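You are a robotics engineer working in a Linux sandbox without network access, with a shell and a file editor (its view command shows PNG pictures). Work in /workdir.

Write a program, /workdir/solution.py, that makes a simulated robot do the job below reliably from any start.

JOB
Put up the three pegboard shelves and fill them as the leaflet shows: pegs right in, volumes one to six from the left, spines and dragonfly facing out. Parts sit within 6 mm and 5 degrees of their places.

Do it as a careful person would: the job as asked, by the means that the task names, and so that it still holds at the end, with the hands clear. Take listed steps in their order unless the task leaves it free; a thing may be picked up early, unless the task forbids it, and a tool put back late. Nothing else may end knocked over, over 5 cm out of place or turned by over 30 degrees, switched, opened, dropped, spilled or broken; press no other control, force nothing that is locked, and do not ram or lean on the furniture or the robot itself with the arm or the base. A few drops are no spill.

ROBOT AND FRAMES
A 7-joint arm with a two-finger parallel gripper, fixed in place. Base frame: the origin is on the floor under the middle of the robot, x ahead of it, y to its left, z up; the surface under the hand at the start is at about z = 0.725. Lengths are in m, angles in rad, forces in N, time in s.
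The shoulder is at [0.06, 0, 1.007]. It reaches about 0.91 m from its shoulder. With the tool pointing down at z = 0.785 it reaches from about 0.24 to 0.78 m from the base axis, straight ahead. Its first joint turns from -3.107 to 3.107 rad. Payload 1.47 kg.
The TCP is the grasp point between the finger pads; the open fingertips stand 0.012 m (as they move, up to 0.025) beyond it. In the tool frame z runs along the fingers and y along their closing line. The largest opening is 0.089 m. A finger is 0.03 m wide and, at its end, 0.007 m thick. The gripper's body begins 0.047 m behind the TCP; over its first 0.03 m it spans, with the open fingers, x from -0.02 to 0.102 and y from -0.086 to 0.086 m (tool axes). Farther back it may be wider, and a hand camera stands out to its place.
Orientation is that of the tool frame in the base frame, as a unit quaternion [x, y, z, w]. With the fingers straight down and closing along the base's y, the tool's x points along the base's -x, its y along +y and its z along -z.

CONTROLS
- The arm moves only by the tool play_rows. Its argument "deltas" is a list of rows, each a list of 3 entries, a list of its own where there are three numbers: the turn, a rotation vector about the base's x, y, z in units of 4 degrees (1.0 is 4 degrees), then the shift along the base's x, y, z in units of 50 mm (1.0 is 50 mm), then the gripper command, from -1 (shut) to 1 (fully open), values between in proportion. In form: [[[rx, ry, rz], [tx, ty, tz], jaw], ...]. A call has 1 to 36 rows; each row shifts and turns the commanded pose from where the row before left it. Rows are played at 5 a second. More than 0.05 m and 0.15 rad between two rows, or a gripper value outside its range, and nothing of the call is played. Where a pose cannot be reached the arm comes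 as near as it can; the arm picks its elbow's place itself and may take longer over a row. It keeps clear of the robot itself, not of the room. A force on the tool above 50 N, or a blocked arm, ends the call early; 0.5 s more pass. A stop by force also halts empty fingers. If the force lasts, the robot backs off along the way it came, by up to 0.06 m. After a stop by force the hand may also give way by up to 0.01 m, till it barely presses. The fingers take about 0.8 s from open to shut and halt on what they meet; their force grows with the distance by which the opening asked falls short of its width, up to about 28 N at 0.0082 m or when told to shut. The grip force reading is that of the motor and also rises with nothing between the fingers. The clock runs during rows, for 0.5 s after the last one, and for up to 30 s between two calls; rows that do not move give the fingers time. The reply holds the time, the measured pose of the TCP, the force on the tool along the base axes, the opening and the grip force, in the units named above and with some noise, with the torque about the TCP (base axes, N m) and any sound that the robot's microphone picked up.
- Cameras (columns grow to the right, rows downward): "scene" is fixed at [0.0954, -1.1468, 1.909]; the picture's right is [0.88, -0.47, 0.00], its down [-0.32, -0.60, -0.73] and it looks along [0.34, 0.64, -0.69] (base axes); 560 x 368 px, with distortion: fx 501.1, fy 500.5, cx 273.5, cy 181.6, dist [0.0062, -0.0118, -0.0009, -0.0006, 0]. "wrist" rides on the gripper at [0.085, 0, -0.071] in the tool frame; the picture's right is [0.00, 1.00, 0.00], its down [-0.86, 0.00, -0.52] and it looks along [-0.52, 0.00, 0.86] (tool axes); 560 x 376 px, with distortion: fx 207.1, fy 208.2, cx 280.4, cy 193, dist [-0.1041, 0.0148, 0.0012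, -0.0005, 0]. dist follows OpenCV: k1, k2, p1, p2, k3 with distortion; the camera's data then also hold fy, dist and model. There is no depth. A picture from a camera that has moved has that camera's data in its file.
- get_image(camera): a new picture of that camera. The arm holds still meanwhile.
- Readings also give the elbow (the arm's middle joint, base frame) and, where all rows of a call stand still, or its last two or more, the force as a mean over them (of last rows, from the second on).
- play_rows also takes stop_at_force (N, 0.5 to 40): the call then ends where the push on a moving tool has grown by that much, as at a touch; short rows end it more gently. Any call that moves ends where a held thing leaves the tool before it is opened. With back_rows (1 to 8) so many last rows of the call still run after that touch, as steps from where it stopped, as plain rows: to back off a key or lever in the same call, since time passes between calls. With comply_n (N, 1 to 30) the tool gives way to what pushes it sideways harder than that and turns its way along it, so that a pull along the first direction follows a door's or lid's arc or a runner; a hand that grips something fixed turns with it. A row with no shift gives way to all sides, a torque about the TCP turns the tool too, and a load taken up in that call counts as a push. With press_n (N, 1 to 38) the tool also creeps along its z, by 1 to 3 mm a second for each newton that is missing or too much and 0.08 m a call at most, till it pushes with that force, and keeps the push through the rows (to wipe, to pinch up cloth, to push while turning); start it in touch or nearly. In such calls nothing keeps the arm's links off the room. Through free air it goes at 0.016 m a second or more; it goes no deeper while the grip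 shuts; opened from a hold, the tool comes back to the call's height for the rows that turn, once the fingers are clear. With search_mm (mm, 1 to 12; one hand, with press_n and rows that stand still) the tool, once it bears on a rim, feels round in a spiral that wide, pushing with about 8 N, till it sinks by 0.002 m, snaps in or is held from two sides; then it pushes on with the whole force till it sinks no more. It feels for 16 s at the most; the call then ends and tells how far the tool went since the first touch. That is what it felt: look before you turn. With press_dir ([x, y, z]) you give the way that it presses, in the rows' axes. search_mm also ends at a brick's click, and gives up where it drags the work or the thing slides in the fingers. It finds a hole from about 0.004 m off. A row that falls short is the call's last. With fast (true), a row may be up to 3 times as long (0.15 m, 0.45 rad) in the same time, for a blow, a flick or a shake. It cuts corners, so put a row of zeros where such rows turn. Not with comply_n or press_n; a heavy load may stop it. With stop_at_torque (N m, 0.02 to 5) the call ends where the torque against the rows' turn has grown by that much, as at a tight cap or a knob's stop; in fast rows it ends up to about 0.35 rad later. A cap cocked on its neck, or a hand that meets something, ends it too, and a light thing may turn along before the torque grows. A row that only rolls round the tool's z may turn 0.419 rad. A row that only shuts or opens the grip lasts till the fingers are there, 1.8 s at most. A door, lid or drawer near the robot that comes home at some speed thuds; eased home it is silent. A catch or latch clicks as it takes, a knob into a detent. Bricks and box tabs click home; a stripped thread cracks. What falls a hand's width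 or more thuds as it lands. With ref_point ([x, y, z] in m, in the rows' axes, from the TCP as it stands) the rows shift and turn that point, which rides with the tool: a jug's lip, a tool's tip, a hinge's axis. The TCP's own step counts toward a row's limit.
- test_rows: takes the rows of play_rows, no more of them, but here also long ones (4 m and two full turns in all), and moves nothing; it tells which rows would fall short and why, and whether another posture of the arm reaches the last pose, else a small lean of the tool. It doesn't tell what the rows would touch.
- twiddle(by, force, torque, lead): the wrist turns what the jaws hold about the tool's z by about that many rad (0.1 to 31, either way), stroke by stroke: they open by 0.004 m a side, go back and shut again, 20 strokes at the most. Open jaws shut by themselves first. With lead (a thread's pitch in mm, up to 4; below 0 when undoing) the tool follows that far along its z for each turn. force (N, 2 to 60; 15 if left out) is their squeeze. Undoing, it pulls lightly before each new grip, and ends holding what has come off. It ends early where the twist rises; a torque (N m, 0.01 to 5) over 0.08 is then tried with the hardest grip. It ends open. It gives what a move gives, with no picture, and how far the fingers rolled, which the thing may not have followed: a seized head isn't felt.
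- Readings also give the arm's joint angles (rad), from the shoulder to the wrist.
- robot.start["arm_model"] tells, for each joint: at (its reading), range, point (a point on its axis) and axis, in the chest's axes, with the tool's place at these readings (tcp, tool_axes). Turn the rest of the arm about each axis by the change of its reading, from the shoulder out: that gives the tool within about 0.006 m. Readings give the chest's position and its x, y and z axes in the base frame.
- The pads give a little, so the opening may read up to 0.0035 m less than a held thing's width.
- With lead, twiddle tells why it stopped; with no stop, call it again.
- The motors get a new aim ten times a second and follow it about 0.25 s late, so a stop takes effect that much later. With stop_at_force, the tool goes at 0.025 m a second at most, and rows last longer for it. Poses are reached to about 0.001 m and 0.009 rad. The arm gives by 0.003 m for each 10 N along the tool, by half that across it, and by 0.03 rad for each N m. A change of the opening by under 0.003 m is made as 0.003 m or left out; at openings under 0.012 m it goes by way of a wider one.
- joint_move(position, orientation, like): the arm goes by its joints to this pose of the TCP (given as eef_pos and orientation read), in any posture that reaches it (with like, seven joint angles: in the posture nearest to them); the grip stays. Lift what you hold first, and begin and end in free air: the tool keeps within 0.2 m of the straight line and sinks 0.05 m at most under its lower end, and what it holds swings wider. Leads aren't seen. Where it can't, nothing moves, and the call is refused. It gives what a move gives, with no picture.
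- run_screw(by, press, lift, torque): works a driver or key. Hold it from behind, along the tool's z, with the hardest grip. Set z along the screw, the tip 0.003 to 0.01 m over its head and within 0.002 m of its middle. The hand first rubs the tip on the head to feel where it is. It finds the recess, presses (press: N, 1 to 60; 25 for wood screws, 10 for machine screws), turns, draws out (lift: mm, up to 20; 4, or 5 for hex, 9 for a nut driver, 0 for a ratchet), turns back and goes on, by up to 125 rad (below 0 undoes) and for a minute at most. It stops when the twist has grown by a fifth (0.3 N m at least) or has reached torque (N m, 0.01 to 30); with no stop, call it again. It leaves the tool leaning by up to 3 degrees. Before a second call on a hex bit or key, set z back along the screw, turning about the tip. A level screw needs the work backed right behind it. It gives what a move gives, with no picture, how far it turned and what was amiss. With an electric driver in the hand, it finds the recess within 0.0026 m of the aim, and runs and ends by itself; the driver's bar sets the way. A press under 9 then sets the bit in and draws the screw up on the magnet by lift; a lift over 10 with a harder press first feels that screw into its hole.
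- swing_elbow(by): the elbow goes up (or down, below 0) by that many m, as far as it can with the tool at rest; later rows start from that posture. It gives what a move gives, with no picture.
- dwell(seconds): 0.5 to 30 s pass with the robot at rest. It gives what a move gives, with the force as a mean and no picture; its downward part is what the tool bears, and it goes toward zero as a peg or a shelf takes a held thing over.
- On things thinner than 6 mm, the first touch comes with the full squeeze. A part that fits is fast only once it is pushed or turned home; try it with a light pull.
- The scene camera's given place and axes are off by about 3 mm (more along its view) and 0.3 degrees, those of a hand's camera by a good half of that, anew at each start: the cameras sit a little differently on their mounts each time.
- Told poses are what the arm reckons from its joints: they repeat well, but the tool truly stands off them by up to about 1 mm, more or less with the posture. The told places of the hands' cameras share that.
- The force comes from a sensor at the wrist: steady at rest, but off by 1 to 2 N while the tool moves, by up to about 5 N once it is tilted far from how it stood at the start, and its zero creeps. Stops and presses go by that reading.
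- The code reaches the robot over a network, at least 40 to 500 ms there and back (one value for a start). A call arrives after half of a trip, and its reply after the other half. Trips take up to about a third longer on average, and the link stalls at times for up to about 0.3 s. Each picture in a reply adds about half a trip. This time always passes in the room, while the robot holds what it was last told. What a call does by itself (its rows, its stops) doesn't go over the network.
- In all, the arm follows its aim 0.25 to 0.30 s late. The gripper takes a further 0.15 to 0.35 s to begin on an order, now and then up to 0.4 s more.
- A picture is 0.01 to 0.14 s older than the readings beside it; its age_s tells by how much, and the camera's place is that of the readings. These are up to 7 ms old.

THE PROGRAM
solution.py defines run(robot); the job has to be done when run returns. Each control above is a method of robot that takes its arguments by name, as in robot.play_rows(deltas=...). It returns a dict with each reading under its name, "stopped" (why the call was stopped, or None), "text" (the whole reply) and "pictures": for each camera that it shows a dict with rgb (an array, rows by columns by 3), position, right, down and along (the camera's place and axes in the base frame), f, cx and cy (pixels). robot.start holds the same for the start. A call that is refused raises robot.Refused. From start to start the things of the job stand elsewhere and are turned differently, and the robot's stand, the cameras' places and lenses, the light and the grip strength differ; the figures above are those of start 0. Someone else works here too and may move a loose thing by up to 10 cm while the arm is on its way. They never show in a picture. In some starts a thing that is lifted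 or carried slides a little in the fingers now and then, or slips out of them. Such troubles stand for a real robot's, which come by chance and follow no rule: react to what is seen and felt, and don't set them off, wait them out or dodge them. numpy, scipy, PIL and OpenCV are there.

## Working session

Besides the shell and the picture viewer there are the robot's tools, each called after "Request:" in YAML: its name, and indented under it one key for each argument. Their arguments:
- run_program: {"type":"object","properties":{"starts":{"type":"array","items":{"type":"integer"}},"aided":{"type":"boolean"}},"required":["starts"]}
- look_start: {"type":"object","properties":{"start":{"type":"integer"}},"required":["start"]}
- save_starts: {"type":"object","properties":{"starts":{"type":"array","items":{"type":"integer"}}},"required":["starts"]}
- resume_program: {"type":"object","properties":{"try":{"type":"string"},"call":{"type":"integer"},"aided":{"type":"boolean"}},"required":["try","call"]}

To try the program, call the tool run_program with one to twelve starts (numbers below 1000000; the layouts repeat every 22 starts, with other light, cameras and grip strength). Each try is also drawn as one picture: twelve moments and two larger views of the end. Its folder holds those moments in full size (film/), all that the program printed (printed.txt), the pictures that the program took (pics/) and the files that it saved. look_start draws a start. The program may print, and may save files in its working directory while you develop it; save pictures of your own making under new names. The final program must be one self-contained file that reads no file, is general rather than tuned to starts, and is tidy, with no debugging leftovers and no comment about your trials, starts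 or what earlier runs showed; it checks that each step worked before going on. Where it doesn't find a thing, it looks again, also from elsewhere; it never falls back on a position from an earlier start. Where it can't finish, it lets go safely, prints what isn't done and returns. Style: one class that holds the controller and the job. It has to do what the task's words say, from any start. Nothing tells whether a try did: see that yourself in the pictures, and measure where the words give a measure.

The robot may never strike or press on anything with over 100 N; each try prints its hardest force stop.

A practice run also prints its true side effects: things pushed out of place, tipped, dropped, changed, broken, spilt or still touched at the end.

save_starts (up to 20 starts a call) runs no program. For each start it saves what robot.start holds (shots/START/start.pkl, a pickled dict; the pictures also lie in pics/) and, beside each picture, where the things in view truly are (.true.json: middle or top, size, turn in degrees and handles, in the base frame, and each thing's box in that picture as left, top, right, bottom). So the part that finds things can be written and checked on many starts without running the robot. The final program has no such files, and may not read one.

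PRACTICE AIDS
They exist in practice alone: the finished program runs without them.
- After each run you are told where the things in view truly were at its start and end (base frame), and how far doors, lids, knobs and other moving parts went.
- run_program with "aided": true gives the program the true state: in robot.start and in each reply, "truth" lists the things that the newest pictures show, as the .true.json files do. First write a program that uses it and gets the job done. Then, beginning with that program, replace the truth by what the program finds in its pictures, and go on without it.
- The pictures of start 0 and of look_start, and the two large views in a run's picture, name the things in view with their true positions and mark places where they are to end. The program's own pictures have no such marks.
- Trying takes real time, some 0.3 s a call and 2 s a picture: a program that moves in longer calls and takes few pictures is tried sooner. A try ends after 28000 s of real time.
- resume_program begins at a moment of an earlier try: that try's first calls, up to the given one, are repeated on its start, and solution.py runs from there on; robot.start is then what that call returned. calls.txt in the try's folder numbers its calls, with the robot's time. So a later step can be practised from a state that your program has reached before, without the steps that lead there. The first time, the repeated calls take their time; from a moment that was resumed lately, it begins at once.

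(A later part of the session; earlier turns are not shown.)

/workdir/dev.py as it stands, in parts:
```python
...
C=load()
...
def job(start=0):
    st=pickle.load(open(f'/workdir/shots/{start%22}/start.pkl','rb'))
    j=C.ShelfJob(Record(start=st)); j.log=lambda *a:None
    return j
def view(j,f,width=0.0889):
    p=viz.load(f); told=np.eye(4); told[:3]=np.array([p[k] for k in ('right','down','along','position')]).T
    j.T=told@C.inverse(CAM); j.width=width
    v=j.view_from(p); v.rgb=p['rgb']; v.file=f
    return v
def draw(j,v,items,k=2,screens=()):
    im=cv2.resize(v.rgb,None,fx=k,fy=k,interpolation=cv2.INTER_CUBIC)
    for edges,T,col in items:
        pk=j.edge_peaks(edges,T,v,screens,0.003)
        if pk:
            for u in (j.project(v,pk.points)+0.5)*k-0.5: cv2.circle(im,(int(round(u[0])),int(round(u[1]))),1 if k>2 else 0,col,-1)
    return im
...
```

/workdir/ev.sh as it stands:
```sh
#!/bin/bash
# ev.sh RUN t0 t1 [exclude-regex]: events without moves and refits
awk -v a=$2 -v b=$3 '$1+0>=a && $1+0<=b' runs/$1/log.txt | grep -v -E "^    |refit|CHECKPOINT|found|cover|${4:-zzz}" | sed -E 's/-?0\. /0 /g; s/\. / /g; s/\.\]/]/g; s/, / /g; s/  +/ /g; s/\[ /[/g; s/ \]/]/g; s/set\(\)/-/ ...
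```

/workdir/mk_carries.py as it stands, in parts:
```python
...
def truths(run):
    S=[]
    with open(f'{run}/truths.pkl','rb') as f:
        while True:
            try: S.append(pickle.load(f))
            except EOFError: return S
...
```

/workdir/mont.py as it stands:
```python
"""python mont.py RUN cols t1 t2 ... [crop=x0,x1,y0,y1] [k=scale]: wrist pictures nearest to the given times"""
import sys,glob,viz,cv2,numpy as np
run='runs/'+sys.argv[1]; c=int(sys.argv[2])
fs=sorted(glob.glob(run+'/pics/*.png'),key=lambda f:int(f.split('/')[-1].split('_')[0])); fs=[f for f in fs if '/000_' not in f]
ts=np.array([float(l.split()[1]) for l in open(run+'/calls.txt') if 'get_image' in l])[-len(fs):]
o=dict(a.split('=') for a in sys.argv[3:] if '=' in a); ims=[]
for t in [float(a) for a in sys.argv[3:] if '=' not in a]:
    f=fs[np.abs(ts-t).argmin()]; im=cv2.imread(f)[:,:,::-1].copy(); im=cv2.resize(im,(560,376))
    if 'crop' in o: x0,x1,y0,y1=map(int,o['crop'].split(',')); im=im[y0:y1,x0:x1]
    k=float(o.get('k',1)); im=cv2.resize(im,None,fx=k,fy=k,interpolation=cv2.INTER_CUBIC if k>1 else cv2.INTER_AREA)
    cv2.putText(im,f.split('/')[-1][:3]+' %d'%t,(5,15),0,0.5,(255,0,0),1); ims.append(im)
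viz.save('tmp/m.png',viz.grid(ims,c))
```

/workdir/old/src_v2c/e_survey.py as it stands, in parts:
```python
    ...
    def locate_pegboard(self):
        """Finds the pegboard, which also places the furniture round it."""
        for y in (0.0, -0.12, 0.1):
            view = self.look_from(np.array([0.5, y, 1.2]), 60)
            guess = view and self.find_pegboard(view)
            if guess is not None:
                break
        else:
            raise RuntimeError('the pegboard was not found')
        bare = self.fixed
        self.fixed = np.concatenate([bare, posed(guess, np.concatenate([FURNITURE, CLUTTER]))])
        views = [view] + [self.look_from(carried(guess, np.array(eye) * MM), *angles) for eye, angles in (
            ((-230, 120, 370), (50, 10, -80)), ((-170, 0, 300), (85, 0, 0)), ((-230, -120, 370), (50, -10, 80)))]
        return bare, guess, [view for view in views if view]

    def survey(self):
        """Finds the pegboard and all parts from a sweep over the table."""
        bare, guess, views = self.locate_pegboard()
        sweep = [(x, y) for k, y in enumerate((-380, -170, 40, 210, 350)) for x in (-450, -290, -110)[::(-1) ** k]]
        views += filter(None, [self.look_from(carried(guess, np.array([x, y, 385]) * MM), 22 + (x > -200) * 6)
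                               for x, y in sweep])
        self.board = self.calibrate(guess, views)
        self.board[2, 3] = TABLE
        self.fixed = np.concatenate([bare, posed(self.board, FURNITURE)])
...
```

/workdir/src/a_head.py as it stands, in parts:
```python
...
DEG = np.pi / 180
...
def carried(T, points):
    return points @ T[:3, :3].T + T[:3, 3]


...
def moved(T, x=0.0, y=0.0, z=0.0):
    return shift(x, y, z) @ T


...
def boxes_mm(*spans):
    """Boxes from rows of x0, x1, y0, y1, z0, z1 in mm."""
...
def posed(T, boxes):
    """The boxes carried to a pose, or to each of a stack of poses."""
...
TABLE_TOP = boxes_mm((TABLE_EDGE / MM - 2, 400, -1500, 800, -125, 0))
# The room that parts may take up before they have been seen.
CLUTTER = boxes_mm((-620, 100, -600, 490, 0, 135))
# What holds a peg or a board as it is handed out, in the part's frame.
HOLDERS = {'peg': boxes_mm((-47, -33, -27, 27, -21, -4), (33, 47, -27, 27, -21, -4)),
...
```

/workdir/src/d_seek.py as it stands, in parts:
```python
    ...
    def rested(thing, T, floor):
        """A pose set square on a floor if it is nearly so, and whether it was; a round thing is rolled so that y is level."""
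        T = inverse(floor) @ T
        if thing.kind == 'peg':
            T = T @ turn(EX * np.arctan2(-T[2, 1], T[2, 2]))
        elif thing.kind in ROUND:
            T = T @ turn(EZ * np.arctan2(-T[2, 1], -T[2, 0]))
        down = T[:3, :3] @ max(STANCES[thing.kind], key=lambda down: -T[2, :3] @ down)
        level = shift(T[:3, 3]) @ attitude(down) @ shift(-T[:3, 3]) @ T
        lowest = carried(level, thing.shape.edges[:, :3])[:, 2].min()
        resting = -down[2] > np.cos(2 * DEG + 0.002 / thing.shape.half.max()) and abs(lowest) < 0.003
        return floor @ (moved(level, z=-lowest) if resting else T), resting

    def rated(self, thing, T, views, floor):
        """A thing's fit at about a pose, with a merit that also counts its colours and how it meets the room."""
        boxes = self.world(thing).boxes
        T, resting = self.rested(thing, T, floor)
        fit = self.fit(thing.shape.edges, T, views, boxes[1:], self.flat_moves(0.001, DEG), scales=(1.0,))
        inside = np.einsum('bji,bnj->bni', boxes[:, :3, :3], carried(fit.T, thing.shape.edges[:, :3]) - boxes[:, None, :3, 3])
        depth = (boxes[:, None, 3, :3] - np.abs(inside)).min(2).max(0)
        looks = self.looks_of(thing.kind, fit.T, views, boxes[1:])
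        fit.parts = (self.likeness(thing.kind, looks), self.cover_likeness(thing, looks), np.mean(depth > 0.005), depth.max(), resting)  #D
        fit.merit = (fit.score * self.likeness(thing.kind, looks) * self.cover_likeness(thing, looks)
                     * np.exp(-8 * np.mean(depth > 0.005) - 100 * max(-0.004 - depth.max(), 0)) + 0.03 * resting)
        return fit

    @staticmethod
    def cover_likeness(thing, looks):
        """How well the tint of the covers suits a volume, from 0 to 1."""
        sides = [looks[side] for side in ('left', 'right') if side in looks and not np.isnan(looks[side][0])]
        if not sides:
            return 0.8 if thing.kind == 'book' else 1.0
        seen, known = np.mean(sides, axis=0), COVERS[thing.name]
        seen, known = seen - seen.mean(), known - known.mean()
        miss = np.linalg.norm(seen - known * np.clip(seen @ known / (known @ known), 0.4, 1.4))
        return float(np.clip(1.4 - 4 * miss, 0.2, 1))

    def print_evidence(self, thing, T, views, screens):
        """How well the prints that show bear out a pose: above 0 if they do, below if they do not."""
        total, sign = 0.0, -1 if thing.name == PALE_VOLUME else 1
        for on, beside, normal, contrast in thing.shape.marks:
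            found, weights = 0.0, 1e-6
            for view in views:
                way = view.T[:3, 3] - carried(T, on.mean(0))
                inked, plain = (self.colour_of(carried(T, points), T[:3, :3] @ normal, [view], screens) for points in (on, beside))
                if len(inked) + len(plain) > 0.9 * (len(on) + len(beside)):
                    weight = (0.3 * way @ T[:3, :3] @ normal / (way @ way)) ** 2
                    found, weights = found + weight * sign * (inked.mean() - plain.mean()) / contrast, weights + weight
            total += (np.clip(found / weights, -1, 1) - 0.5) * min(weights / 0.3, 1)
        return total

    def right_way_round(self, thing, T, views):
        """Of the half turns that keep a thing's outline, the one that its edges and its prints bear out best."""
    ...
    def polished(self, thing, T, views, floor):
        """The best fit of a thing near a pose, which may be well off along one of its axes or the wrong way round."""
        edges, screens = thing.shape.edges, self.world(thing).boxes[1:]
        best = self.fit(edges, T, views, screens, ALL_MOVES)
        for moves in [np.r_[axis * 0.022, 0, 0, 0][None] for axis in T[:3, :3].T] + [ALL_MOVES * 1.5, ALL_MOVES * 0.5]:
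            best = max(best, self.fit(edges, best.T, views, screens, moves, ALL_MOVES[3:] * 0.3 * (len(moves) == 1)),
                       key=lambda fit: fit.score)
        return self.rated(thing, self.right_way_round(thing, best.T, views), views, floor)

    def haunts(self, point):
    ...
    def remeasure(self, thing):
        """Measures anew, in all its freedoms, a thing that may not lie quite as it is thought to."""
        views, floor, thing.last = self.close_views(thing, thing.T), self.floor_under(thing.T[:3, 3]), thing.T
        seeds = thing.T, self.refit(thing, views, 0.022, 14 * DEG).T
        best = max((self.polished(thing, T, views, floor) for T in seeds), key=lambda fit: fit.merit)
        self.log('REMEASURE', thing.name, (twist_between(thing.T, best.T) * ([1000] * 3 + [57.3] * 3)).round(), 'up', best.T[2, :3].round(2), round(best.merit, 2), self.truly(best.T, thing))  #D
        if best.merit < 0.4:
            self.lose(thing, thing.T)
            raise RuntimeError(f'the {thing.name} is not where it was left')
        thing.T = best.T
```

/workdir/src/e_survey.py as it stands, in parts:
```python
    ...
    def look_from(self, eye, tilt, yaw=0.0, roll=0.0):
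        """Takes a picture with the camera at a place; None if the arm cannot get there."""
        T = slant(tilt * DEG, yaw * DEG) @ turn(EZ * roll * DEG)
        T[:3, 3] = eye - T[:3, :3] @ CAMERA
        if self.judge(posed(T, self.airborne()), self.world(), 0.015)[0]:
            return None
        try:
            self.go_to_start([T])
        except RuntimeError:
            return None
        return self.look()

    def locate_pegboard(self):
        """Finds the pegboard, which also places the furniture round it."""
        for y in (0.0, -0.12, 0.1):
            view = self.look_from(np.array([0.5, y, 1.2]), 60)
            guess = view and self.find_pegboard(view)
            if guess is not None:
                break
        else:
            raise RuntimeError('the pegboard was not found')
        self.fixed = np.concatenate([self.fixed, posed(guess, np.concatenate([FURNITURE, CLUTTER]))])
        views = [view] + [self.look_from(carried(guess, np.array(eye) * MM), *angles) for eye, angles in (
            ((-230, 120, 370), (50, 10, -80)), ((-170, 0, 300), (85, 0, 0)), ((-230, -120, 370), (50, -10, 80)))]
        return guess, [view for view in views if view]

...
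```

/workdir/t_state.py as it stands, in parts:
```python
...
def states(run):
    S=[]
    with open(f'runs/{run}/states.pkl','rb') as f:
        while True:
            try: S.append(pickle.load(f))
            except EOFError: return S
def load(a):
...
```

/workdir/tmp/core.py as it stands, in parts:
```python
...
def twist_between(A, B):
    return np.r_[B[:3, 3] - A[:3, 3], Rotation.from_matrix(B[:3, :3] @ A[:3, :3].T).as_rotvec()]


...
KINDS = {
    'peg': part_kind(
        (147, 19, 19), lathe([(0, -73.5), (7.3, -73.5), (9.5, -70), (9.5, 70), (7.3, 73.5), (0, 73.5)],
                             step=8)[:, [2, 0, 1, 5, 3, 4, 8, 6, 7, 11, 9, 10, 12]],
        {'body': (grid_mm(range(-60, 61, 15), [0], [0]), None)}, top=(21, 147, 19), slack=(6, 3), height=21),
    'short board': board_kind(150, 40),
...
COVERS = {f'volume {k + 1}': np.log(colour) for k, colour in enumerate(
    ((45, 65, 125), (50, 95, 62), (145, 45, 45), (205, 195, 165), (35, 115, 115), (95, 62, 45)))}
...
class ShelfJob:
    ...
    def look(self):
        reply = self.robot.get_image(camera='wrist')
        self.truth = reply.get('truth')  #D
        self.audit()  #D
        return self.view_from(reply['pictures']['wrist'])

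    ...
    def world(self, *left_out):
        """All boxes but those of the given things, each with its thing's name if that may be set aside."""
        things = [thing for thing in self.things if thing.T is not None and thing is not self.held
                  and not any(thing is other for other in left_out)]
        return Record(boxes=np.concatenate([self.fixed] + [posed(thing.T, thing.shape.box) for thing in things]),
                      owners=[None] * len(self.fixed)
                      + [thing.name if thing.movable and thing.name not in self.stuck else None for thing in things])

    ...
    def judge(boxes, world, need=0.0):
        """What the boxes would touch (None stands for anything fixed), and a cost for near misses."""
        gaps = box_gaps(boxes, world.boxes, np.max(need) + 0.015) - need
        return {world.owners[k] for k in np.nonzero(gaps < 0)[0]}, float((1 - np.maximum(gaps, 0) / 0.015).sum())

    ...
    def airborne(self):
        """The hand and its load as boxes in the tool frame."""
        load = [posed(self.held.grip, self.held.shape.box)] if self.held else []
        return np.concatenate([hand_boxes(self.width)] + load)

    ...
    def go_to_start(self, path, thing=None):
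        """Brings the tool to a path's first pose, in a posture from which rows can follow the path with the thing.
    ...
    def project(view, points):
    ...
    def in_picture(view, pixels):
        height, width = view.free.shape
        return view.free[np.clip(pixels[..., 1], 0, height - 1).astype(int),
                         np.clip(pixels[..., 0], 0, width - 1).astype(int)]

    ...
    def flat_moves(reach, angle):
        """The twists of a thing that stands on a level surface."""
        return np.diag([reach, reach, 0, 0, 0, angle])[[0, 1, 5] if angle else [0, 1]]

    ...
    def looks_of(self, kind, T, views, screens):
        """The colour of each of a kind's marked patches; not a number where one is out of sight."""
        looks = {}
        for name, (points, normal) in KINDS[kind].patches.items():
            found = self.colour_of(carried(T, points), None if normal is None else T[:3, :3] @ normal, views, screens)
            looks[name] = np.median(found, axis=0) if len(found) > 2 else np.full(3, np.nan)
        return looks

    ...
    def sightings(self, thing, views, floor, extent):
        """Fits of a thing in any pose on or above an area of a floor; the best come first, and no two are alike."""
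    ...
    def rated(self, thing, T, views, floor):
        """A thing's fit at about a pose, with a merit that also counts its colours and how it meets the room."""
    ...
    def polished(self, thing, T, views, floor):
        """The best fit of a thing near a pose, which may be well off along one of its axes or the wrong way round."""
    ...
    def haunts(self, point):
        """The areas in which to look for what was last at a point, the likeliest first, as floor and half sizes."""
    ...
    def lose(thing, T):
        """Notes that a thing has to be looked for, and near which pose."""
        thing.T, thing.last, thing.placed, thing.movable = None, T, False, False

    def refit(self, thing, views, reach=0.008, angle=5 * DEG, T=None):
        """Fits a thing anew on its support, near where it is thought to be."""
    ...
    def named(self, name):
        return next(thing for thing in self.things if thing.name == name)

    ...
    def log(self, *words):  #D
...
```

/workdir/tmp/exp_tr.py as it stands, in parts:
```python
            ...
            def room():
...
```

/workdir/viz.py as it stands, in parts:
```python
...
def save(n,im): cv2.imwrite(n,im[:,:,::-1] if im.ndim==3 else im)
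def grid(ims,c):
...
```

```bash
cd /workdir; cat t_fall.py | head -60; cat m2.py; sed -n 1,40p t_seek.py; cat x_drop.py | head -70; grep -h -E "sighted|FOUND|REMEASURE" runs/0{29,30}_start*/log.txt | wc -l
```

```text
"""mock recovery from the poses in which things were found after drops; 'N' = case, 'N:x,y,yaw' = that book flat at mm/deg"""
from t_plan import *
import copy
S=pickle.load(open('tmp/seeks.pkl','rb')); P=pickle.load(open('tmp/polished.pkl','rb'))
class K(J):
    def remeasure(s,th):
        up=s.upper_face(th)
        if up is None: return
        floor=s.floor_under(th.T[:3,3]); L=C.shift(*th.T[:2,3],floor[2,3]+th.shape.half.min())@C.attitude(-th.T[:3,:3]@up); L[:3,:3]=L[:3,:3]@th.T[:3,:3]
        if C.box_gaps(C.posed(L,th.shape.box),s.world(th).boxes[1:]).min()>-0.002: th.T=L
    def log(s,*w):
        if w[0]=='plan': print(' ',round(time.process_time()-s.t0),w[1],*(w[2] or ['None']))
        elif w[0] in('TROUBLE','loose','route'): print(' ',round(time.process_time()-s.t0),*w)
def case(a):
    n=int(a.split(':')[0]); c=S[n]; st=copy.deepcopy(c['state'])
    r=Mock(pickle.load(open(f"shots/{int(c['run'].split('start')[1])%22}/start.pkl",'rb'))); j=K(r)
    for k in ('T','q','board','fixed','things'): setattr(j,k,st[k])
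    j.fixed[0]=C.posed(j.board,C.TABLE_TOP)[0]
    r.bind(j); j.t0=time.process_time()
    for t in j.things: t.shape=C.KINDS[t.kind]; t.unsure=False; t.setbacks=0
    th=j.named(c['name']); th.T=P.get(n); th.movable=th.unsure=True
    if ':' in a:
        v=list(map(float,a.split(':')[1].split(','))); x,y,yaw=v[:3]
        down=C.STANCES[th.kind][int(v[3])] if len(v)>3 else C.EY
        A=C.attitude(down); z=-j.foot(th,A)[2]+(v[4]/1000 if len(v)>4 else 0)
        th.T=j.board@C.shift(x/1000,y/1000,z)@C.turn(C.EZ*yaw*C.DEG)@A
    return j,th
if __name__=='__main__':
  for a in sys.argv[1:]:
    j,th=case(a); print('==',a,th.name,(C.carried(C.inverse(j.board),th.T[:3,3])*1000).round(),th.T[2,:3].round(2))
    try:
        for k in range(7):
            if not th.placed: j.advance(th)
        print('OK' if th.placed else 'FAILED',round(j.robot.t),round(time.process_time()-j.t0))
    except RuntimeError as e: print('FAILED',e,round(time.process_time()-j.t0))
import sys,subprocess,cv2,numpy as np
ims=[]
for a in sys.argv[2:]:
    r,t=a.split(':'); subprocess.run(['python','mont.py',r.replace('_','_start'),'1',t]); ims.append(cv2.imread('tmp/m.png'))
c=int(sys.argv[1]); ims+=[ims[0]*0]*(-len(ims)%c)
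cv2.imwrite('tmp/m.png',np.vstack([np.hstack(ims[k:k+c]) for k in range(0,len(ims),c)]))
from mk_carries import *
import time
np.set_printoptions(suppress=True,linewidth=200)
CASES=pickle.load(open('tmp/seeks.pkl','rb'))
def setup(n):
    c=CASES[n]; j=job(int(c['run'].split('start')[1])); st=pickle.loads(pickle.dumps(c['state']))
    vars(j).update(st); j.log=lambda *a:None; j.masks={}
    for t in j.things: t.shape=C.KINDS[t.kind]
    th=j.named(c['name']); j.held=None
    return c,j,th,[view(j,f) for f in c['files']]
def sheet(j,vs,items,name,centre,k=2,w=230,h=190):
    ims=[]
    for v in vs:
        im=draw(j,v,items,k); u=(j.project(v,centre)*k).astype(int)
        im=np.pad(im,((600,600),(600,600),(0,0))); u=np.clip(u,0,(560*k,376*k))+600
        ims.append(im[u[1]-h:u[1]+h,u[0]-w:u[0]+w])
    while len(ims)%3: ims.append(ims[0]*0)
    cv2.imwrite(name,np.vstack([np.hstack(ims[i:i+3]) for i in range(0,len(ims),3)])[...,::-1])
if __name__=='__main__':
  out={}
  for n in (range(int(sys.argv[1]),len(CASES),2) if sys.argv[2]=='/' else map(int,sys.argv[1:])):
    c,j,th,vs=setup(n); t0=time.process_time()
    fits=j.sightings(th,vs,C.shift(*th.last[:2,3],C.TABLE),(0.24,0.24))
    out[n]=fits
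    tr=[np.array(x['centre']) for x in c['truth']]
    d=[min([np.linalg.norm(f.T[:3,3]-x) for x in tr] or [9]) for f in fits]
    hit=[k for k,e in enumerate(d) if e<0.006]
    def show(k): f=fits[k]; return '%d:%.2f/%.2f L%.1f C%.1f in%.2f %s'%(k,f.merit,f.score,*f.parts[:3],'R'*bool(f.parts[4]))
    print(n,c['name'],'HIT' if tr else '?',*[show(k) for k in hit[:1]],'| other',*[show(k) for k in range(len(fits)) if k not in hit][:2-len(hit[:1])],flush=True)
  pickle.dump({n:[vars(f) for f in v] for n,v in out.items()},open(f'tmp/seekfits{sys.argv[1]}.pkl','wb'))


class Dropper(ShelfJob):
    def put_down(self, thing, place, targets):
        if place.spare or (thing.kind in HOLDERS and not self.drop_all):
            return super().put_down(thing, place, targets)
        rng = np.random.default_rng(int(self.reply['time_s'] * 10))
        route = next(self.routes(self.T, place.path[0], self.airborne(), self.world()), [self.T])
        poses = list(self.swept([self.T] + route + place.path[:2], 0.03))
        poses = poses[:max(1, len(poses) - int(rng.random() ** 1.5 * len(poses)))]
        if self.rows_cost(poses, self.world()) < 9:
            self.glide(poses)
        self.set_jaws(self.width + 0.006)
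        self.play([self.row()] * 6)
        self.held = None
        self.lose(thing, self.T @ thing.grip)
        self.set_jaws(OPENING)
        raise RuntimeError('dropped ' + thing.name)

    def look(self):
        view = super().look()
        self.shots = getattr(self, 'shots', [])[-5:] + [(self.reply['time_s'], self.truth)]
        return view


def run(robot):
    np.set_printoptions(suppress=True, linewidth=200)
    job = Dropper(robot)
    job.drop_all = robot.start['eef_pos'][2] * 1e4 % 3 < 1
    import builtins
    real = builtins.print
    builtins.print = lambda *a, **k: real(*a, **k) if k else None
    job.work()
264
```

```bash
cd /workdir; cat mont.py; head -5 runs/030_start0/calls.txt; python - <<'E'
import pickle
with open('runs/030_start0/truths.pkl','rb') as f:
    for k in range(30): x=pickle.load(f)
print(x[0],x[1],x[2][:3]); print({t['name'] for t in x[2]})
E
```

```text
"""python mont.py RUN cols t1 t2 ... [crop=x0,x1,y0,y1] [k=scale]: wrist pictures nearest to the given times"""
import sys,glob,viz,cv2,numpy as np
run='runs/'+sys.argv[1]; c=int(sys.argv[2])
fs=sorted(glob.glob(run+'/pics/*.png'),key=lambda f:int(f.split('/')[-1].split('_')[0])); fs=[f for f in fs if '/000_' not in f]
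ts=np.array([float(l.split()[1]) for l in open(run+'/calls.txt') if 'get_image' in l])[-len(fs):]
o=dict(a.split('=') for a in sys.argv[3:] if '=' in a); ims=[]
for t in [float(a) for a in sys.argv[3:] if '=' not in a]:
    f=fs[np.abs(ts-t).argmin()]; im=cv2.imread(f)[:,:,::-1].copy(); im=cv2.resize(im,(560,376))
    if 'crop' in o: x0,x1,y0,y1=map(int,o['crop'].split(',')); im=im[y0:y1,x0:x1]
    k=float(o.get('k',1)); im=cv2.resize(im,None,fx=k,fy=k,interpolation=cv2.INTER_CUBIC if k>1 else cv2.INTER_AREA)
    cv2.putText(im,f.split('/')[-1][:3]+' %d'%t,(5,15),0,0.5,(255,0,0),1); ims.append(im)
viz.save('tmp/m.png',viz.grid(ims,c))
1 5.5 s play_rows
2 5.6 s get_image
3 9.1 s joint_move
4 9.2 s get_image
5 10.9 s play_rows
190.2 0.0353 [{'name': 'oak peg', 'centre': [0.55, 0.108, 0.746], 'size': [0.019, 0.019, 0.147], 'yaw': -90.0, 'tilt': 90, 'foot_top_z': [0.735, 0.757]}, {'name': 'oak peg', 'centre': [0.55, 0.062, 0.746], 'size': [0.019, 0.019, 0.147], 'yaw': -90.0, 'tilt': 90, 'foot_top_z': [0.735, 0.757]}, {'name': 'short walnut board', 'centre': [0.54, -0.225, 0.783], 'size': [0.15, 0.105, 0.016], 'yaw': 0.0, 'tilt': 90, 'foot_top_z': [0.731, 0.836]}]
{'long walnut board', 'red pocket volume', 'oak peg', 'short walnut board', 'teal pocket volume', 'brown pocket volume', 'green pocket volume', 'blue pocket volume', 'cream pocket volume', 'small black bookend'}
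```

```bash
cd /workdir; cat > t_cover.py <<'E'
"""collects cover colours of books at all checkpoints, with true identity"""
from dev import *
import copy,functools
np.set_printoptions(suppress=True,linewidth=200)
def pk(f):
    S=[]
    with open(f,'rb') as h:
        while True:
            try: S.append(pickle.load(h))
            except EOFError: return S
@functools.lru_cache(None)
def pics(run):
    fs=sorted(glob.glob(f'runs/{run}/pics/*.png'),key=lambda f:int(f.split('/')[-1].split('_')[0])); fs=[f for f in fs if '/000_' not in f]
    ts=np.array([float(l.split()[1]) for l in open(f'runs/{run}/calls.txt') if 'get_image' in l])[-len(fs):]
    return fs,ts,pk(f'runs/{run}/truths.pkl')
def restore(run,st):
    j=job(int(run.split('start')[1])); vars(j).update(copy.deepcopy(st)); j.masks={}; j.log=lambda *a:None
    for t in j.things: t.shape=C.KINDS[t.kind]
    return j
def views_between(j,run,t0,t1):
    fs,ts,tr=pics(run); tt=np.array([x[0] for x in tr])
    return [view(j,f,tr[np.abs(tt-t).argmin()][1]) for f,t in zip(fs,ts) if t0<=t<=t1]
NAMES=dict(blue=1,green=2,red=3,cream=4,teal=5,brown=6)
if __name__=='__main__':
  out=[]
  for run in sorted(r.split('/')[1] for r in glob.glob('runs/0[23]*/states.pkl') if int(r[5:8])>=25):
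    S=pk(f'runs/{run}/states.pkl'); fs,ts,tr=pics(run)
    j=restore(run,S[0][2]); j.held=None
    vs=views_between(j,run,0,S[0][0])[4:19]
    own={}
    for b in j.things:
        if b.kind=='book' and b.T is not None and b.T[2,2]>.9:
            near=sorted((v for v in vs if j.in_picture(v,j.project(v,b.T[:3,3]))),key=lambda v:np.linalg.norm(v.T[:3,3]-b.T[:3,3]))[:7]
            own[b.name]=j.looks_of('book',b.T,near,j.world(b).boxes[1:])
    if not own: continue
    white=np.nanmedian([o['body'] for o in own.values()],axis=0)
    for t,label,st in S:
        if 'volume' not in label or not (label.startswith('sought') or label.startswith('loose')): continue
        j=restore(run,st); b=j.named(label.split(' ',1)[1]); k=np.searchsorted(ts,t+0.05)
        vs=views_between(j,run,ts[k-3]-.01,ts[k-1]+.01)
        T=[x for y in tr if abs(y[0]-ts[k-2])<15 for x in y[2] or [] if 'volume' in x['name'] and np.linalg.norm(np.array(x['centre'])-b.T[:3,3])<.012]
        if not T: continue
        out.append(dict(run=run,t=t,name=b.name,true=NAMES[T[0]['name'].split()[0]],T=b.T,looks=j.looks_of('book',b.T,vs,j.world(b).boxes[1:]),white=white,own=own,level=[np.median(v.level[v.free],axis=0)-j.cast for v in vs]))
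    print(run,len(out),white.round(2),flush=True)
  pickle.dump(out,open('tmp/covers.pkl','wb'))
E
timeout 550 python t_cover.py 2>&1 | tail -30
```

```text
025_start0 45 [5.05 5.05 5.02]
025_start3 103 [4.87 4.84 4.76]
029_start0 130 [5.06 5.06 5.01]
029_start100 131 [5.38 5.38 5.36]
029_start101 131 [4.92 4.9  4.84]
029_start102 131 [5.15 5.16 5.16]
029_start103 131 [4.43 4.4  4.34]
029_start104 133 [5.14 5.15 5.12]
030_start0 143 [5.07 5.05 5.02]
030_start105 145 [4.81 4.77 4.71]
030_start106 145 [5.27 5.29 5.28]
030_start107 145 [4.97 4.97 4.93]
030_start108 162 [4.71 4.69 4.62]
030_start109 162 [4.8  4.82 4.8 ]
030_start110 162 [5.42 5.47 5.46]
030_start111 162 [4.79 4.79 4.77]
030_start112 162 [5.31 5.31 5.28]
030_start113 194 [4.57 4.55 4.49]
030_start114 194 [4.96 4.96 4.91]
030_start115 194 [5.18 5.22 5.23]
```

```bash
cd /workdir; cat > t_cover2.py <<'E'
from dev import *
np.set_printoptions(suppress=True,linewidth=200)
D=pickle.load(open('tmp/covers.pkl','rb'))
last=None
for d in sorted(D,key=lambda d:(d['true'],d['run'],d['t'])):
    up=d['T'][2,1]; s=[d['looks'][k] for k in('left','right') if not np.isnan(d['looks'][k][0])]
    if not s: continue
    s=np.mean(s,0); r=s-d['white']; o=d['own'].get('volume %d'%d['true'])
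    os_=np.nanmean([o['left'],o['right']],0)-d['white'] if o else np.zeros(3)
    if last is not None and last[0]==d['run'] and np.abs(last[1]-r).max()<0.12: continue
    last=d['run'],r
    print(d['true'],d['name'][-1],d['run'][1:].replace('_start','_'),int(d['t']),'up%.1f'%up,'b%.2f'%r.mean(),(r-r.mean()).round(2),'| own b%.2f'%os_.mean(),(os_-os_.mean()).round(2),'lv%.2f'%(np.mean(d['level'])-d['white'].mean()))
for n,c in C.COVERS.items(): r=c-np.log([235,230,215]); print(n,r.mean().round(2),(r-r.mean()).round(2))
E
python t_cover2.py 2>&1 | grep -v Warn| cut -c1-130 | head -80
```

```text
1 1 25_0 1336 up1.0 b-0.73 [-0.32 -0.04  0.37] | own b-1.35 [-0.24 -0.05  0.29] lv-0.46
1 1 25_3 1193 up1.0 b-0.44 [-0.32 -0.06  0.38] | own b-1.18 [-0.23 -0.05  0.28] lv-0.17
1 1 25_3 1514 up1.0 b-0.60 [-0.33 -0.06  0.39] | own b-1.18 [-0.23 -0.05  0.28] lv-0.29
1 1 25_3 2390 up1.0 b-0.50 [-0.31 -0.06  0.37] | own b-1.18 [-0.23 -0.05  0.28] lv-0.28
1 1 29_0 1185 up0.4 b-0.84 [-0.28 -0.05  0.33] | own b-1.36 [-0.24 -0.05  0.29] lv-0.51
1 1 29_0 1237 up0.6 b-0.48 [-0.21 -0.05  0.25] | own b-1.36 [-0.24 -0.05  0.29] lv-0.44
1 1 29_104 1335 up-0.0 b-0.53 [-0.3  -0.05  0.35] | own b-1.34 [-0.23 -0.05  0.28] lv-0.20
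1 1 30_0 1239 up1.0 b-0.51 [-0.29 -0.05  0.34] | own b-1.36 [-0.24 -0.05  0.29] lv-0.25
1 1 30_105 1128 up1.0 b-0.39 [-0.29 -0.05  0.34] | own b-0.91 [-0.32 -0.03  0.35] lv-0.03
1 1 30_105 1467 up1.0 b-0.18 [-0.33 -0.05  0.38] | own b-0.91 [-0.32 -0.03  0.35] lv0.14
1 1 30_108 663 up-1.0 b-0.79 [-0.3  -0.05  0.35] | own b-0.93 [-0.21 -0.05  0.27] lv-0.07
1 1 30_108 2197 up-1.0 b-0.66 [-0.31 -0.05  0.36] | own b-0.93 [-0.21 -0.05  0.27] lv0.11
1 1 30_108 2417 up-1.0 b0.00 [-0.33 -0.05  0.37] | own b-0.93 [-0.21 -0.05  0.27] lv0.10
2 2 25_0 1673 up-1.0 b-0.85 [-0.18  0.14  0.04] | own b-1.67 [-0.15  0.18 -0.03] lv-0.56
2 2 25_0 1753 up-1.0 b-0.74 [-0.14  0.1   0.04] | own b-1.67 [-0.15  0.18 -0.03] lv-0.57
2 2 25_3 3382 up1.0 b-0.53 [-0.2   0.15  0.04] | own b-1.46 [-0.14  0.14  0.  ] lv-0.21
2 2 25_3 3480 up1.0 b-0.41 [-0.19  0.13  0.06] | own b-1.46 [-0.14  0.14  0.  ] lv-0.04
2 2 29_0 1421 up-0.5 b-1.02 [-0.17  0.15  0.02] | own b-1.69 [-0.16  0.17 -0.01] lv-0.50
2 2 30_0 1455 up-1.0 b-0.48 [-0.17  0.12  0.05] | own b-1.67 [-0.15  0.16 -0.01] lv-0.26
2 2 30_108 704 up0.0 b-0.89 [-0.16  0.15  0.01] | own b-1.19 [-0.17  0.16  0.01] lv-0.05
2 2 30_113 3292 up0.0 b-1.07 [-0.15  0.17 -0.02] | own b-1.42 [-0.13  0.16 -0.03] lv-0.00
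3 3 25_0 2032 up1.0 b-0.34 [ 0.35 -0.2  -0.14] | own b-1.33 [ 0.41 -0.21 -0.2 ] lv-0.26
3 3 25_0 2960 up1.0 b-0.24 [ 0.31 -0.19 -0.12] | own b-1.33 [ 0.41 -0.21 -0.2 ] lv-0.26
3 3 25_0 3119 up1.0 b-0.36 [ 0.35 -0.2  -0.15] | own b-1.33 [ 0.41 -0.21 -0.2 ] lv-0.28
3 3 29_0 1584 up1.0 b-0.28 [ 0.37 -0.22 -0.15] | own b-1.34 [ 0.42 -0.21 -0.21] lv-0.20
3 3 29_104 217 up-0.0 b-1.06 [ 0.37 -0.2  -0.17] | own b-1.26 [ 0.45 -0.22 -0.23] lv-0.48
3 3 30_0 1836 up1.0 b-0.44 [ 0.31 -0.2  -0.12] | own b-1.32 [ 0.41 -0.21 -0.2 ] lv-0.25
3 3 30_113 3843 up-1.0 b-0.54 [ 0.44 -0.23 -0.21] | own b-1.26 [ 0.44 -0.22 -0.22] lv0.00
4 4 25_0 3293 up1.0 b0.24 [-0.    0.01 -0.01] | own b-0.57 [ 0.05  0.02 -0.07] lv-0.24
4 4 25_3 3855 up1.0 b0.01 [ 0.02  0.01 -0.03] | own b-0.26 [ 0.02  0.01 -0.03] lv-0.24
4 4 25_3 3920 up1.0 b0.12 [-0.13  0.04  0.09] | own b-0.26 [ 0.02  0.01 -0.03] lv-0.02
4 4 25_3 4207 up1.0 b0.47 [-0.02  0.01  0.  ] | own b-0.26 [ 0.02  0.01 -0.03] lv0.06
4 4 29_0 1960 up1.0 b0.23 [ 0.    0.01 -0.01] | own b-0.52 [ 0.05  0.02 -0.07] lv-0.22
4 4 30_0 2714 up1.0 b0.18 [ 0.    0.01 -0.01] | own b-0.54 [ 0.05  0.02 -0.07] lv-0.30
4 4 30_108 744 up-1.0 b-0.43 [ 0.02  0.02 -0.04] | own b-0.66 [ 0.    0.01 -0.02] lv-0.06
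5 5 25_0 3646 up1.0 b-0.38 [-0.35  0.12  0.23] | own b-1.12 [-0.34  0.13  0.21] lv-0.36
5 5 25_0 3748 up1.0 b-0.55 [-0.38  0.13  0.25] | own b-1.12 [-0.34  0.13  0.21] lv-0.41
5 5 29_100 1670 up0.9 b-0.50 [-0.41  0.15  0.26] | own b-1.12 [-0.36  0.14  0.22] lv-0.26
5 5 30_108 625 up-0.9 b-0.63 [-0.41  0.14  0.27] | own b-0.70 [-0.38  0.14  0.24] lv-0.05
5 5 30_108 1537 up-0.9 b-0.46 [-0.31  0.09  0.22] | own b-0.70 [-0.38  0.14  0.24] lv0.02
6 6 25_0 3946 up1.0 b-0.78 [ 0.12 -0.04 -0.08] | own b-1.39 [ 0.22 -0.02 -0.2 ] lv-0.47
6 6 25_3 4796 up-1.0 b-0.74 [ 0.16 -0.03 -0.13] | own b-1.49 [ 0.22 -0.04 -0.18] lv-0.22
6 6 25_3 5147 up-1.0 b-0.82 [ 0.2  -0.03 -0.17] | own b-1.49 [ 0.22 -0.04 -0.18] lv-0.27
6 3 30_0 2415 up0.0 b-1.47 [ 0.24 -0.02 -0.22] | own b-1.40 [ 0.22 -0.02 -0.2 ] lv-0.44
6 6 30_113 3194 up1.0 b0.38 [ 0.13 -0.03 -0.09] | own b-1.60 [ 0.22 -0.02 -0.2 ] lv0.44
volume 1 -1.15 [-0.5  -0.11  0.61]
volume 2 -1.23 [-0.32  0.34 -0.02]
volume 3 -1.23 [ 0.74 -0.41 -0.34]
volume 4 -0.19 [ 0.05  0.02 -0.08]
volume 5 -1.07 [-0.83  0.38  0.45]
volume 6 -1.26 [ 0.35 -0.05 -0.3 ]
```

```bash
cd /workdir; ./ev.sh 030_start0 1950 2430 "AUDIT" | head -30; cat > t_v2.py <<'E'
from t_cover import *
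run='030_start0'; S=pk(f'runs/{run}/states.pkl'); t,l,st=max((s for s in S if s[0]<2050),key=lambda s:s[0]); print(t,l)
j=restore(run,st); j.held=None; th=j.named('volume 3'); th.last=th.T; th.T=None
fs,ts,tr=pics(run); print(ts[(ts>1990)&(ts<2120)])
E
python t_v2.py
```

```text
1979.9 REMEASURE volume 3 [-1 -25 0 0 0 25] up [0 1 -0] 0.47  red p [-2.9 -1.9 0] yaw 0 tilt 90
1979.9 plan volume 3 None
1979.9 route 3.9 [[-0.551 -0.237] [-0.589 -0.26] [-0.589 -0.26]] plan_take -
1979.9 loose volume 3 drag (- np.float64(1.0))
2037.5 REMEASURE volume 3 [7 -17 -4 0 -4 -157] up [-0.04 1 -0.02] 0.19  red p [-1.9 1.9 4.5] yaw 16 tilt 90
2037.5 TROUBLE the volume 3 is not where it was left
2039.4 SEEK volume 3 [0.233 -0.26 0.736]
2063.2 sighted [0.24 -0.276 0.736] 0.59 0.56
2117.8 sighted [0.24 -0.276 0.736] 0.56 0.59
2140.1 sighted [0.214 -0.271 0.736] 0.37 0.37
2184.3 sighted [0.24 -0.276 0.736] 0.56 0.58
2400.8 sighted [0.626 0.415 0.79] 0.49 0.67
2415.6 FOUND volume 3 [0.627 0.414 0.79] up [0 0 1] 0.47 [1 0.71 0 0 1]  brown [-1.7 -2.4 0] yaw 0 tilt 0
2415.6 plan volume 3 ({'volume 6'} 19.7 [0.73 0.012] '' [0.0 0.0 12.0] 'straight' [0.0 0.0 1.0] 0.02 [-40.0 0.0 34.0] [0.5 0.03 -0.87])
2415.6 plan volume 6 None
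2415.6 plan volume 3 None
2415.6 plan volume 3 ({'volume 6'} 14.8 [0.438 -0.44] 'aside' [0.0 0.0 0.0] 'straight' [0.0 0.0 1.0] 0.016 [-0.0 0.0 51.0] [0.0 0.0 -1.0])
2415.6 plan volume 6 None
2415.6 plan volume 3 None
2415.6 route 27.2 [[-0.189 0.414] [-0.319 0.414] [-0.319 0.414]] plan_take {'right bookend' 'volume 6'}
2415.6 route 21.8 [[-0.189 0.414] [-0.269 0.414] [-0.269 0.414]] plan_take {'right bookend' 'volume 6'}
2415.6 route 17.0 [[-0.189 0.414] [-0.229 0.414] [-0.229 0.414]] plan_take {'volume 6'}
2415.6 route 16.9 [[-0.189 0.414] [-0.217 0.386] [-0.217 0.386]] plan_take {'volume 6'}
2415.6 loose volume 3 drag ({'volume 6'} np.float64(1.2))
2415.6 plan volume 6 None
2415.6 loose volume 3 None None
2415.6 TROUBLE there is no way to take the volume 3 to its place
1979.9 loose volume 3
[2030.5 2037.5 2046.6 2049.  2051.4 2060.8 2063.3 2079.6 2089.5 2097.9 2100.3 2104.8 2108.1 2110.5]
```

```bash
cd /workdir; cat >> t_v2.py <<'E'
ts2=ts[(ts>2120)&(ts<2200)]; print(ts2)
V=lambda a,b:views_between(j,run,a,b)
wide=V(2046,2064); close=V(2079,2090); rem=V(2030,2038)
fits=j.sightings(th,wide,j.haunts(th.last[:3,3])[0][0],(0.24,0.24)); f=fits[0]; print(f.T.round(3),f.merit,f.parts)
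for name,vs in (('wide',wide),('close',close),('both',wide+close),('rem',rem)):
    r=j.rated(th,f.T,vs,j.board); p=j.polished(th,f.T,vs,j.board); print(name,len(vs),'rated',round(r.merit,2),round(r.score,2),round(r.count),np.round(r.parts,3),'polished',round(p.merit,2),round(p.score,2),np.round(p.parts,3),(C.twist_between(f.T,p.T)*([1000]*3+[57.3]*3)).round())
ims=[draw(j,v,[(th.shape.edges,f.T,(255,255,0))],1) for v in rem+close]
viz.save('tmp/m.png',viz.grid(ims,2))
E
timeout 300 python t_v2.py
```

```text
1979.9 loose volume 3
[2030.5 2037.5 2046.6 2049.  2051.4 2060.8 2063.3 2079.6 2089.5 2097.9 2100.3 2104.8 2108.1 2110.5]
[2131.5 2140.2 2150.5 2160.9 2170.6 2173.8 2176.2 2182.  2184.4 2196. ]
[[ 0.53   0.     0.848  0.24 ]
 [-0.848  0.     0.53  -0.276]
 [ 0.    -1.     0.     0.736]
 [ 0.     0.     0.     1.   ]] 0.5875382402066465 (1.0, 1.0, np.float64(0.0), np.float64(-8.217732050397331e-13), np.True_)
wide 5 rated 0.59 0.56 412 [1. 1. 0. 0. 1.] polished 0.53 0.56 [ 0.902  1.     0.    -0.     1.   ] [  0.  -0.   0. -95. 153.  -0.]
close 2 rated 0.4 0.41 263 [0.902 1.    0.    0.    1.   ] polished 0.14 0.5 [0.672 1.    0.112 0.009 0.   ] [   1.   -1.   -6.   95. -152.    5.]
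both 7 rated 0.52 0.49 674 [1. 1. 0. 0. 1.] polished 0.07 0.49 [0.077 1.    0.    0.    1.   ] [  -0.   -0.   -0.   95. -153.   -0.]
rem 2 rated 0.43 0.44 265 [0.902 1.    0.    0.    1.   ] polished 0.2 0.49 [0.902 1.    0.099 0.008 0.   ] [  0.  -1.  -4. 151.  93.  -2.]
```

View /workdir/tmp/m.png

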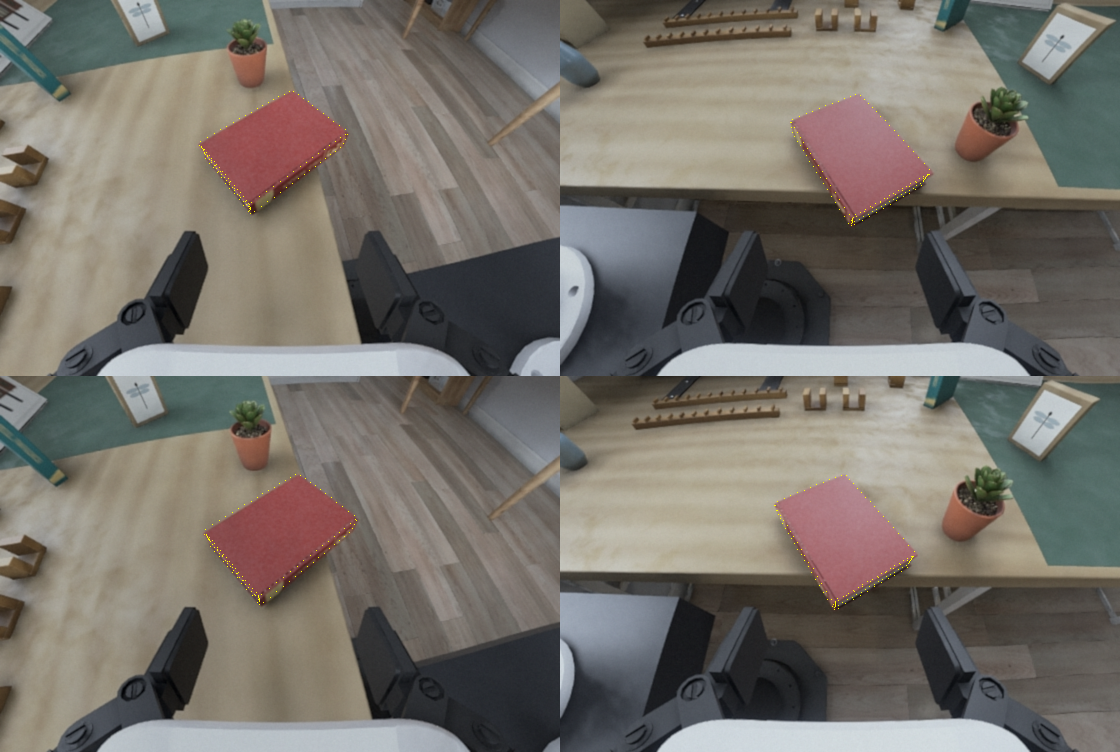

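```bash
cd /workdir; cp -r src old/src_v2f; python - <<'E'
import re
p='src/d_seek.py'; s=open(p).read()
a=s.index("    def rated(self"); b=s.index("    def print_evidence")
s=s[:a]+'''    def rated(self, thing, T, views, floor):
        """A thing's fit at about a pose, with a merit that also counts its colours and how it meets the room."""
        boxes = self.world(thing).boxes
        T, resting = self.rested(thing, T, floor)
        fit = self.fit(thing.shape.edges, T, views, boxes[1:], self.flat_moves(0.002, DEG), scales=(1.0,))
        points = carried(fit.T, np.vstack([np.zeros(3), thing.shape.edges[:, :3]]))
        inside = np.einsum('bji,bnj->bni', boxes[:, :3, :3], points - boxes[:, None, :3, 3])
        depth = (boxes[:, None, 3, :3] - np.abs(inside)).min(2).max(0)
        looks = self.looks_of(thing.kind, fit.T, views, boxes[1:])
        likeness = self.cover_likeness(thing, looks) if thing.kind == 'book' else self.likeness(thing.kind, looks)
        oddness = 8 * np.mean(depth > 0.005) + 2 * (depth[0] > 0.003) + 100 * max(-0.004 - depth.max(), 0)
        fit.parts = (likeness, np.mean(depth > 0.005), depth[0], depth.max(), resting)  #D
        fit.merit = fit.score * likeness * np.exp(-oddness) + 0.03 * resting
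        return fit

    def cover_likeness(self, thing, looks):
        """How well the tint of the covers suits a volume, and no other volume better, from 0 to 1."""
        sides = [looks[side] for side in ('left', 'right') if not np.isnan(looks[side][0])]
        if not sides:
            return 0.8 * self.likeness('book', looks)
        seen, misses = np.mean(sides, axis=0) - np.mean(sides), {}
        for name, cover in COVERS.items():
            tint = cover - cover.mean()
            misses[name] = np.linalg.norm(seen - tint * np.clip(seen @ tint / (tint @ tint), 0.35, 0.8))
        return float(np.clip(1.4 - 9 * misses[thing.name] + 6 * min(misses.values()), 0.2, 1))

'''+s[b:]
s=s.replace("np.cos(2 * DEG + 0.002 / thing.shape.half.max()) and abs(lowest) < 0.003","np.cos(2 * DEG + 0.002 / thing.shape.half.max()) and -0.01 < lowest < 0.003")
s=s.replace('''        return self.rated(thing, self.right_way_round(thing, best.T, views), views, floor)
''','''        return max((self.rated(thing, self.right_way_round(thing, pose, views), views, floor) for pose in (best.T, T)),
                   key=lambda fit: fit.merit)
''')
a=s.index("        seeds = thing.T, self.refit"); b=s.index("        self.log('REMEASURE'")
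s=s[:a]+'''        fits = [self.polished(thing, T, views, floor) for T in (thing.T, self.refit(thing, views, 0.022, 14 * DEG).T)]
        if views and max(fit.merit for fit in fits) < 0.45:
            around = moved(floor, (thing.T - floor)[:3, 3] * (1, 1, 0))
            fits += [self.polished(thing, fit.T, views, floor) for fit in self.sightings(thing, views, around, (0.12, 0.12))[:2]]
        best = max(fits, key=lambda fit: fit.merit)
'''+s[b:]
s=s.replace("        if best.merit < 0.4:\n            self.lose(thing, thing.T)","        if best.merit < 0.3:\n            self.lose(thing, thing.T)")
open(p,'w').write(s)

p='src/e_survey.py'; s=open(p).read()
a=s.index("        if self.judge(posed(T, self.airborne())"); b=s.index("    def locate_pegboard")
s=s[:a]+'''        bare = self.fixed
        if any(thing.T is None for thing in self.things):
            self.fixed = np.concatenate([bare, posed(self.board, LITTER)])
        try:
            if self.judge(posed(T, self.airborne()), self.world(), 0.015)[0]:
                return None
            self.go_to_start([T])
        except RuntimeError:
            return None
        finally:
            self.fixed = bare
        return self.look()

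'''+s[b:]
open(p,'w').write(s)
p='src/a_head.py'; s=open(p).read()
s=s.replace('''# The room that parts may take up before they have been seen.
CLUTTER = boxes_mm((-620, 100, -600, 490, 0, 135))
''','''# The room that parts may take up before they have been seen, and where a lost one may lie.
CLUTTER = boxes_mm((-620, 100, -600, 490, 0, 135))
LITTER = boxes_mm((-670, 0, -900, 490, 0, 35))
''')
open(p,'w').write(s)
E
sed -i 's/^ims=.*//; s/^viz.save.*//' t_v2.py; timeout 300 python t_v2.py | tail -4
```

```text
wide 5 rated 0.59 0.56 412 [ 1.     0.    -0.011  0.     1.   ] polished 0.59 0.56 [ 1.     0.    -0.011  0.     1.   ] [-0. -0. -0. -0.  0. -0.]
close 2 rated 0.46 0.43 263 [ 1.     0.    -0.011  0.     1.   ] polished 0.47 0.44 [ 1.     0.    -0.011  0.     1.   ] [  -2.    1.   -0.    0.    0. -180.]
both 7 rated 0.52 0.49 675 [ 1.     0.    -0.011  0.     1.   ] polished 0.52 0.49 [ 1.     0.    -0.011  0.     1.   ] [-0. -0. -0. -0.  0. -0.]
rem 2 rated 0.47 0.44 265 [ 1.     0.    -0.011  0.     1.   ] polished 0.47 0.44 [ 1.     0.    -0.011  0.     1.   ] [-1. -1. -0. -0.  0.  0.]
```

```bash
cd /workdir; cat t_why.py | head -40; ./ev.sh 030_start105 1150 1480 "AUDIT|grip|learn|route" | head -30; python m2.py 2 030_105:1214 030_105:1467
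```

```text
from t_state import *
for a in sys.argv[1:]:
    j,th=load(a); w=j.world(th); rows=[]
    for p in j.picks(th,False):
        at=th.T@p.entry
        hand=C.hand_boxes(min(p.width+C.ROOMS[-1],C.OPENING)); hand[:,3,:3]+=C.HAND_MARGINS[:,None]
        G=np.array([C.box_gaps(C.posed(at,hand[k:k+1]),w.boxes) for k in range(len(hand))])
        G[:,[k for k,o in enumerate(w.owners) if o]]=1
        h,b=np.unravel_index(G.argmin(),G.shape)
        rows.append((round(G.min()*1000,1),h,b,at[:3,2].round(2),round(p.width*1000),round(p.cost,1),round(j.stretch(at),2),(p.hold.T[:3,3]*1000).round(),(C.carried(C.inverse(j.board),w.boxes[b,:3,3])*1000).round()))
    rows.sort(key=lambda r:-r[0]); print(len(rows))
    for r in rows[:8]: print(*r)
1161.3 TROUBLE the left bookend slipped out of the fingers
1162.6 SEEK left bookend [0.643 -0.011 0.929]
1193.4 sighted [0.723 -0.129 0.749] 0.54 0.51
1214.3 FOUND left bookend [0.723 -0.129 0.749] up [1 0 0] 0.53 [1 1 0 0 1]  small [-227.2 312.9 16] yaw 12 tilt 0
1214.3 plan left bookend None
1214.3 loose left bookend None None
1214.3 TROUBLE there is no way to take the left bookend to its place
1242.8 plan left bookend None
1242.8 loose left bookend None None
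1242.8 TROUBLE there is no way to take the left bookend to its place
1273.1 plan left bookend None
1273.1 loose left bookend None None
1273.1 TROUBLE there is no way to take the left bookend to its place
1300.4 plan left bookend None
1300.4 loose left bookend None None
1300.4 TROUBLE there is no way to take the left bookend to its place
1327.9 plan volume 1 (- 13.2 [0.375 -0.691] 'aside' [0.0 0.0 -40.0] 'straight' [0.0 0.0 1.0] 0.036 [-50.0 0.0 0.0] [0.57 -0.13 -0.81])
1377.8 released off [0 -0.2 -2 -0.3 -0.1 0.1]
1395.8 REMEASURE volume 1 [12 -3 0 0 0 3] up [0 0 1] 0.58  blue [-0.1 1.9 0] yaw 0 tilt 0
1395.8 plan volume 1 (- 1.1 [0.763 -0.043] '' [0.0 0.0 0.0] 'straight' [0.0 0.0 1.0] 0.016 [-40.0 0.0 34.0] [0.48 -0.15 -0.87])
1424.9 TROUBLE the volume 1 slipped out of the fingers
1424.9 SEEK volume 1 [0.63 -0.18 0.979]
1447.9 sighted [0.66 -0.311 0.752] 0.67 0.67
1467.8 FOUND volume 1 [0.66 -0.311 0.753] up [-0.11 0.97 0.21] 0.61 [0.9 1 0 0 0]  blue [-0.9 0.8 1.4] yaw -28 tilt 78
1467.8 plan volume 1 None
1467.8 loose volume 1 None None
1467.8 TROUBLE there is no way to take the volume 1 to its place
```

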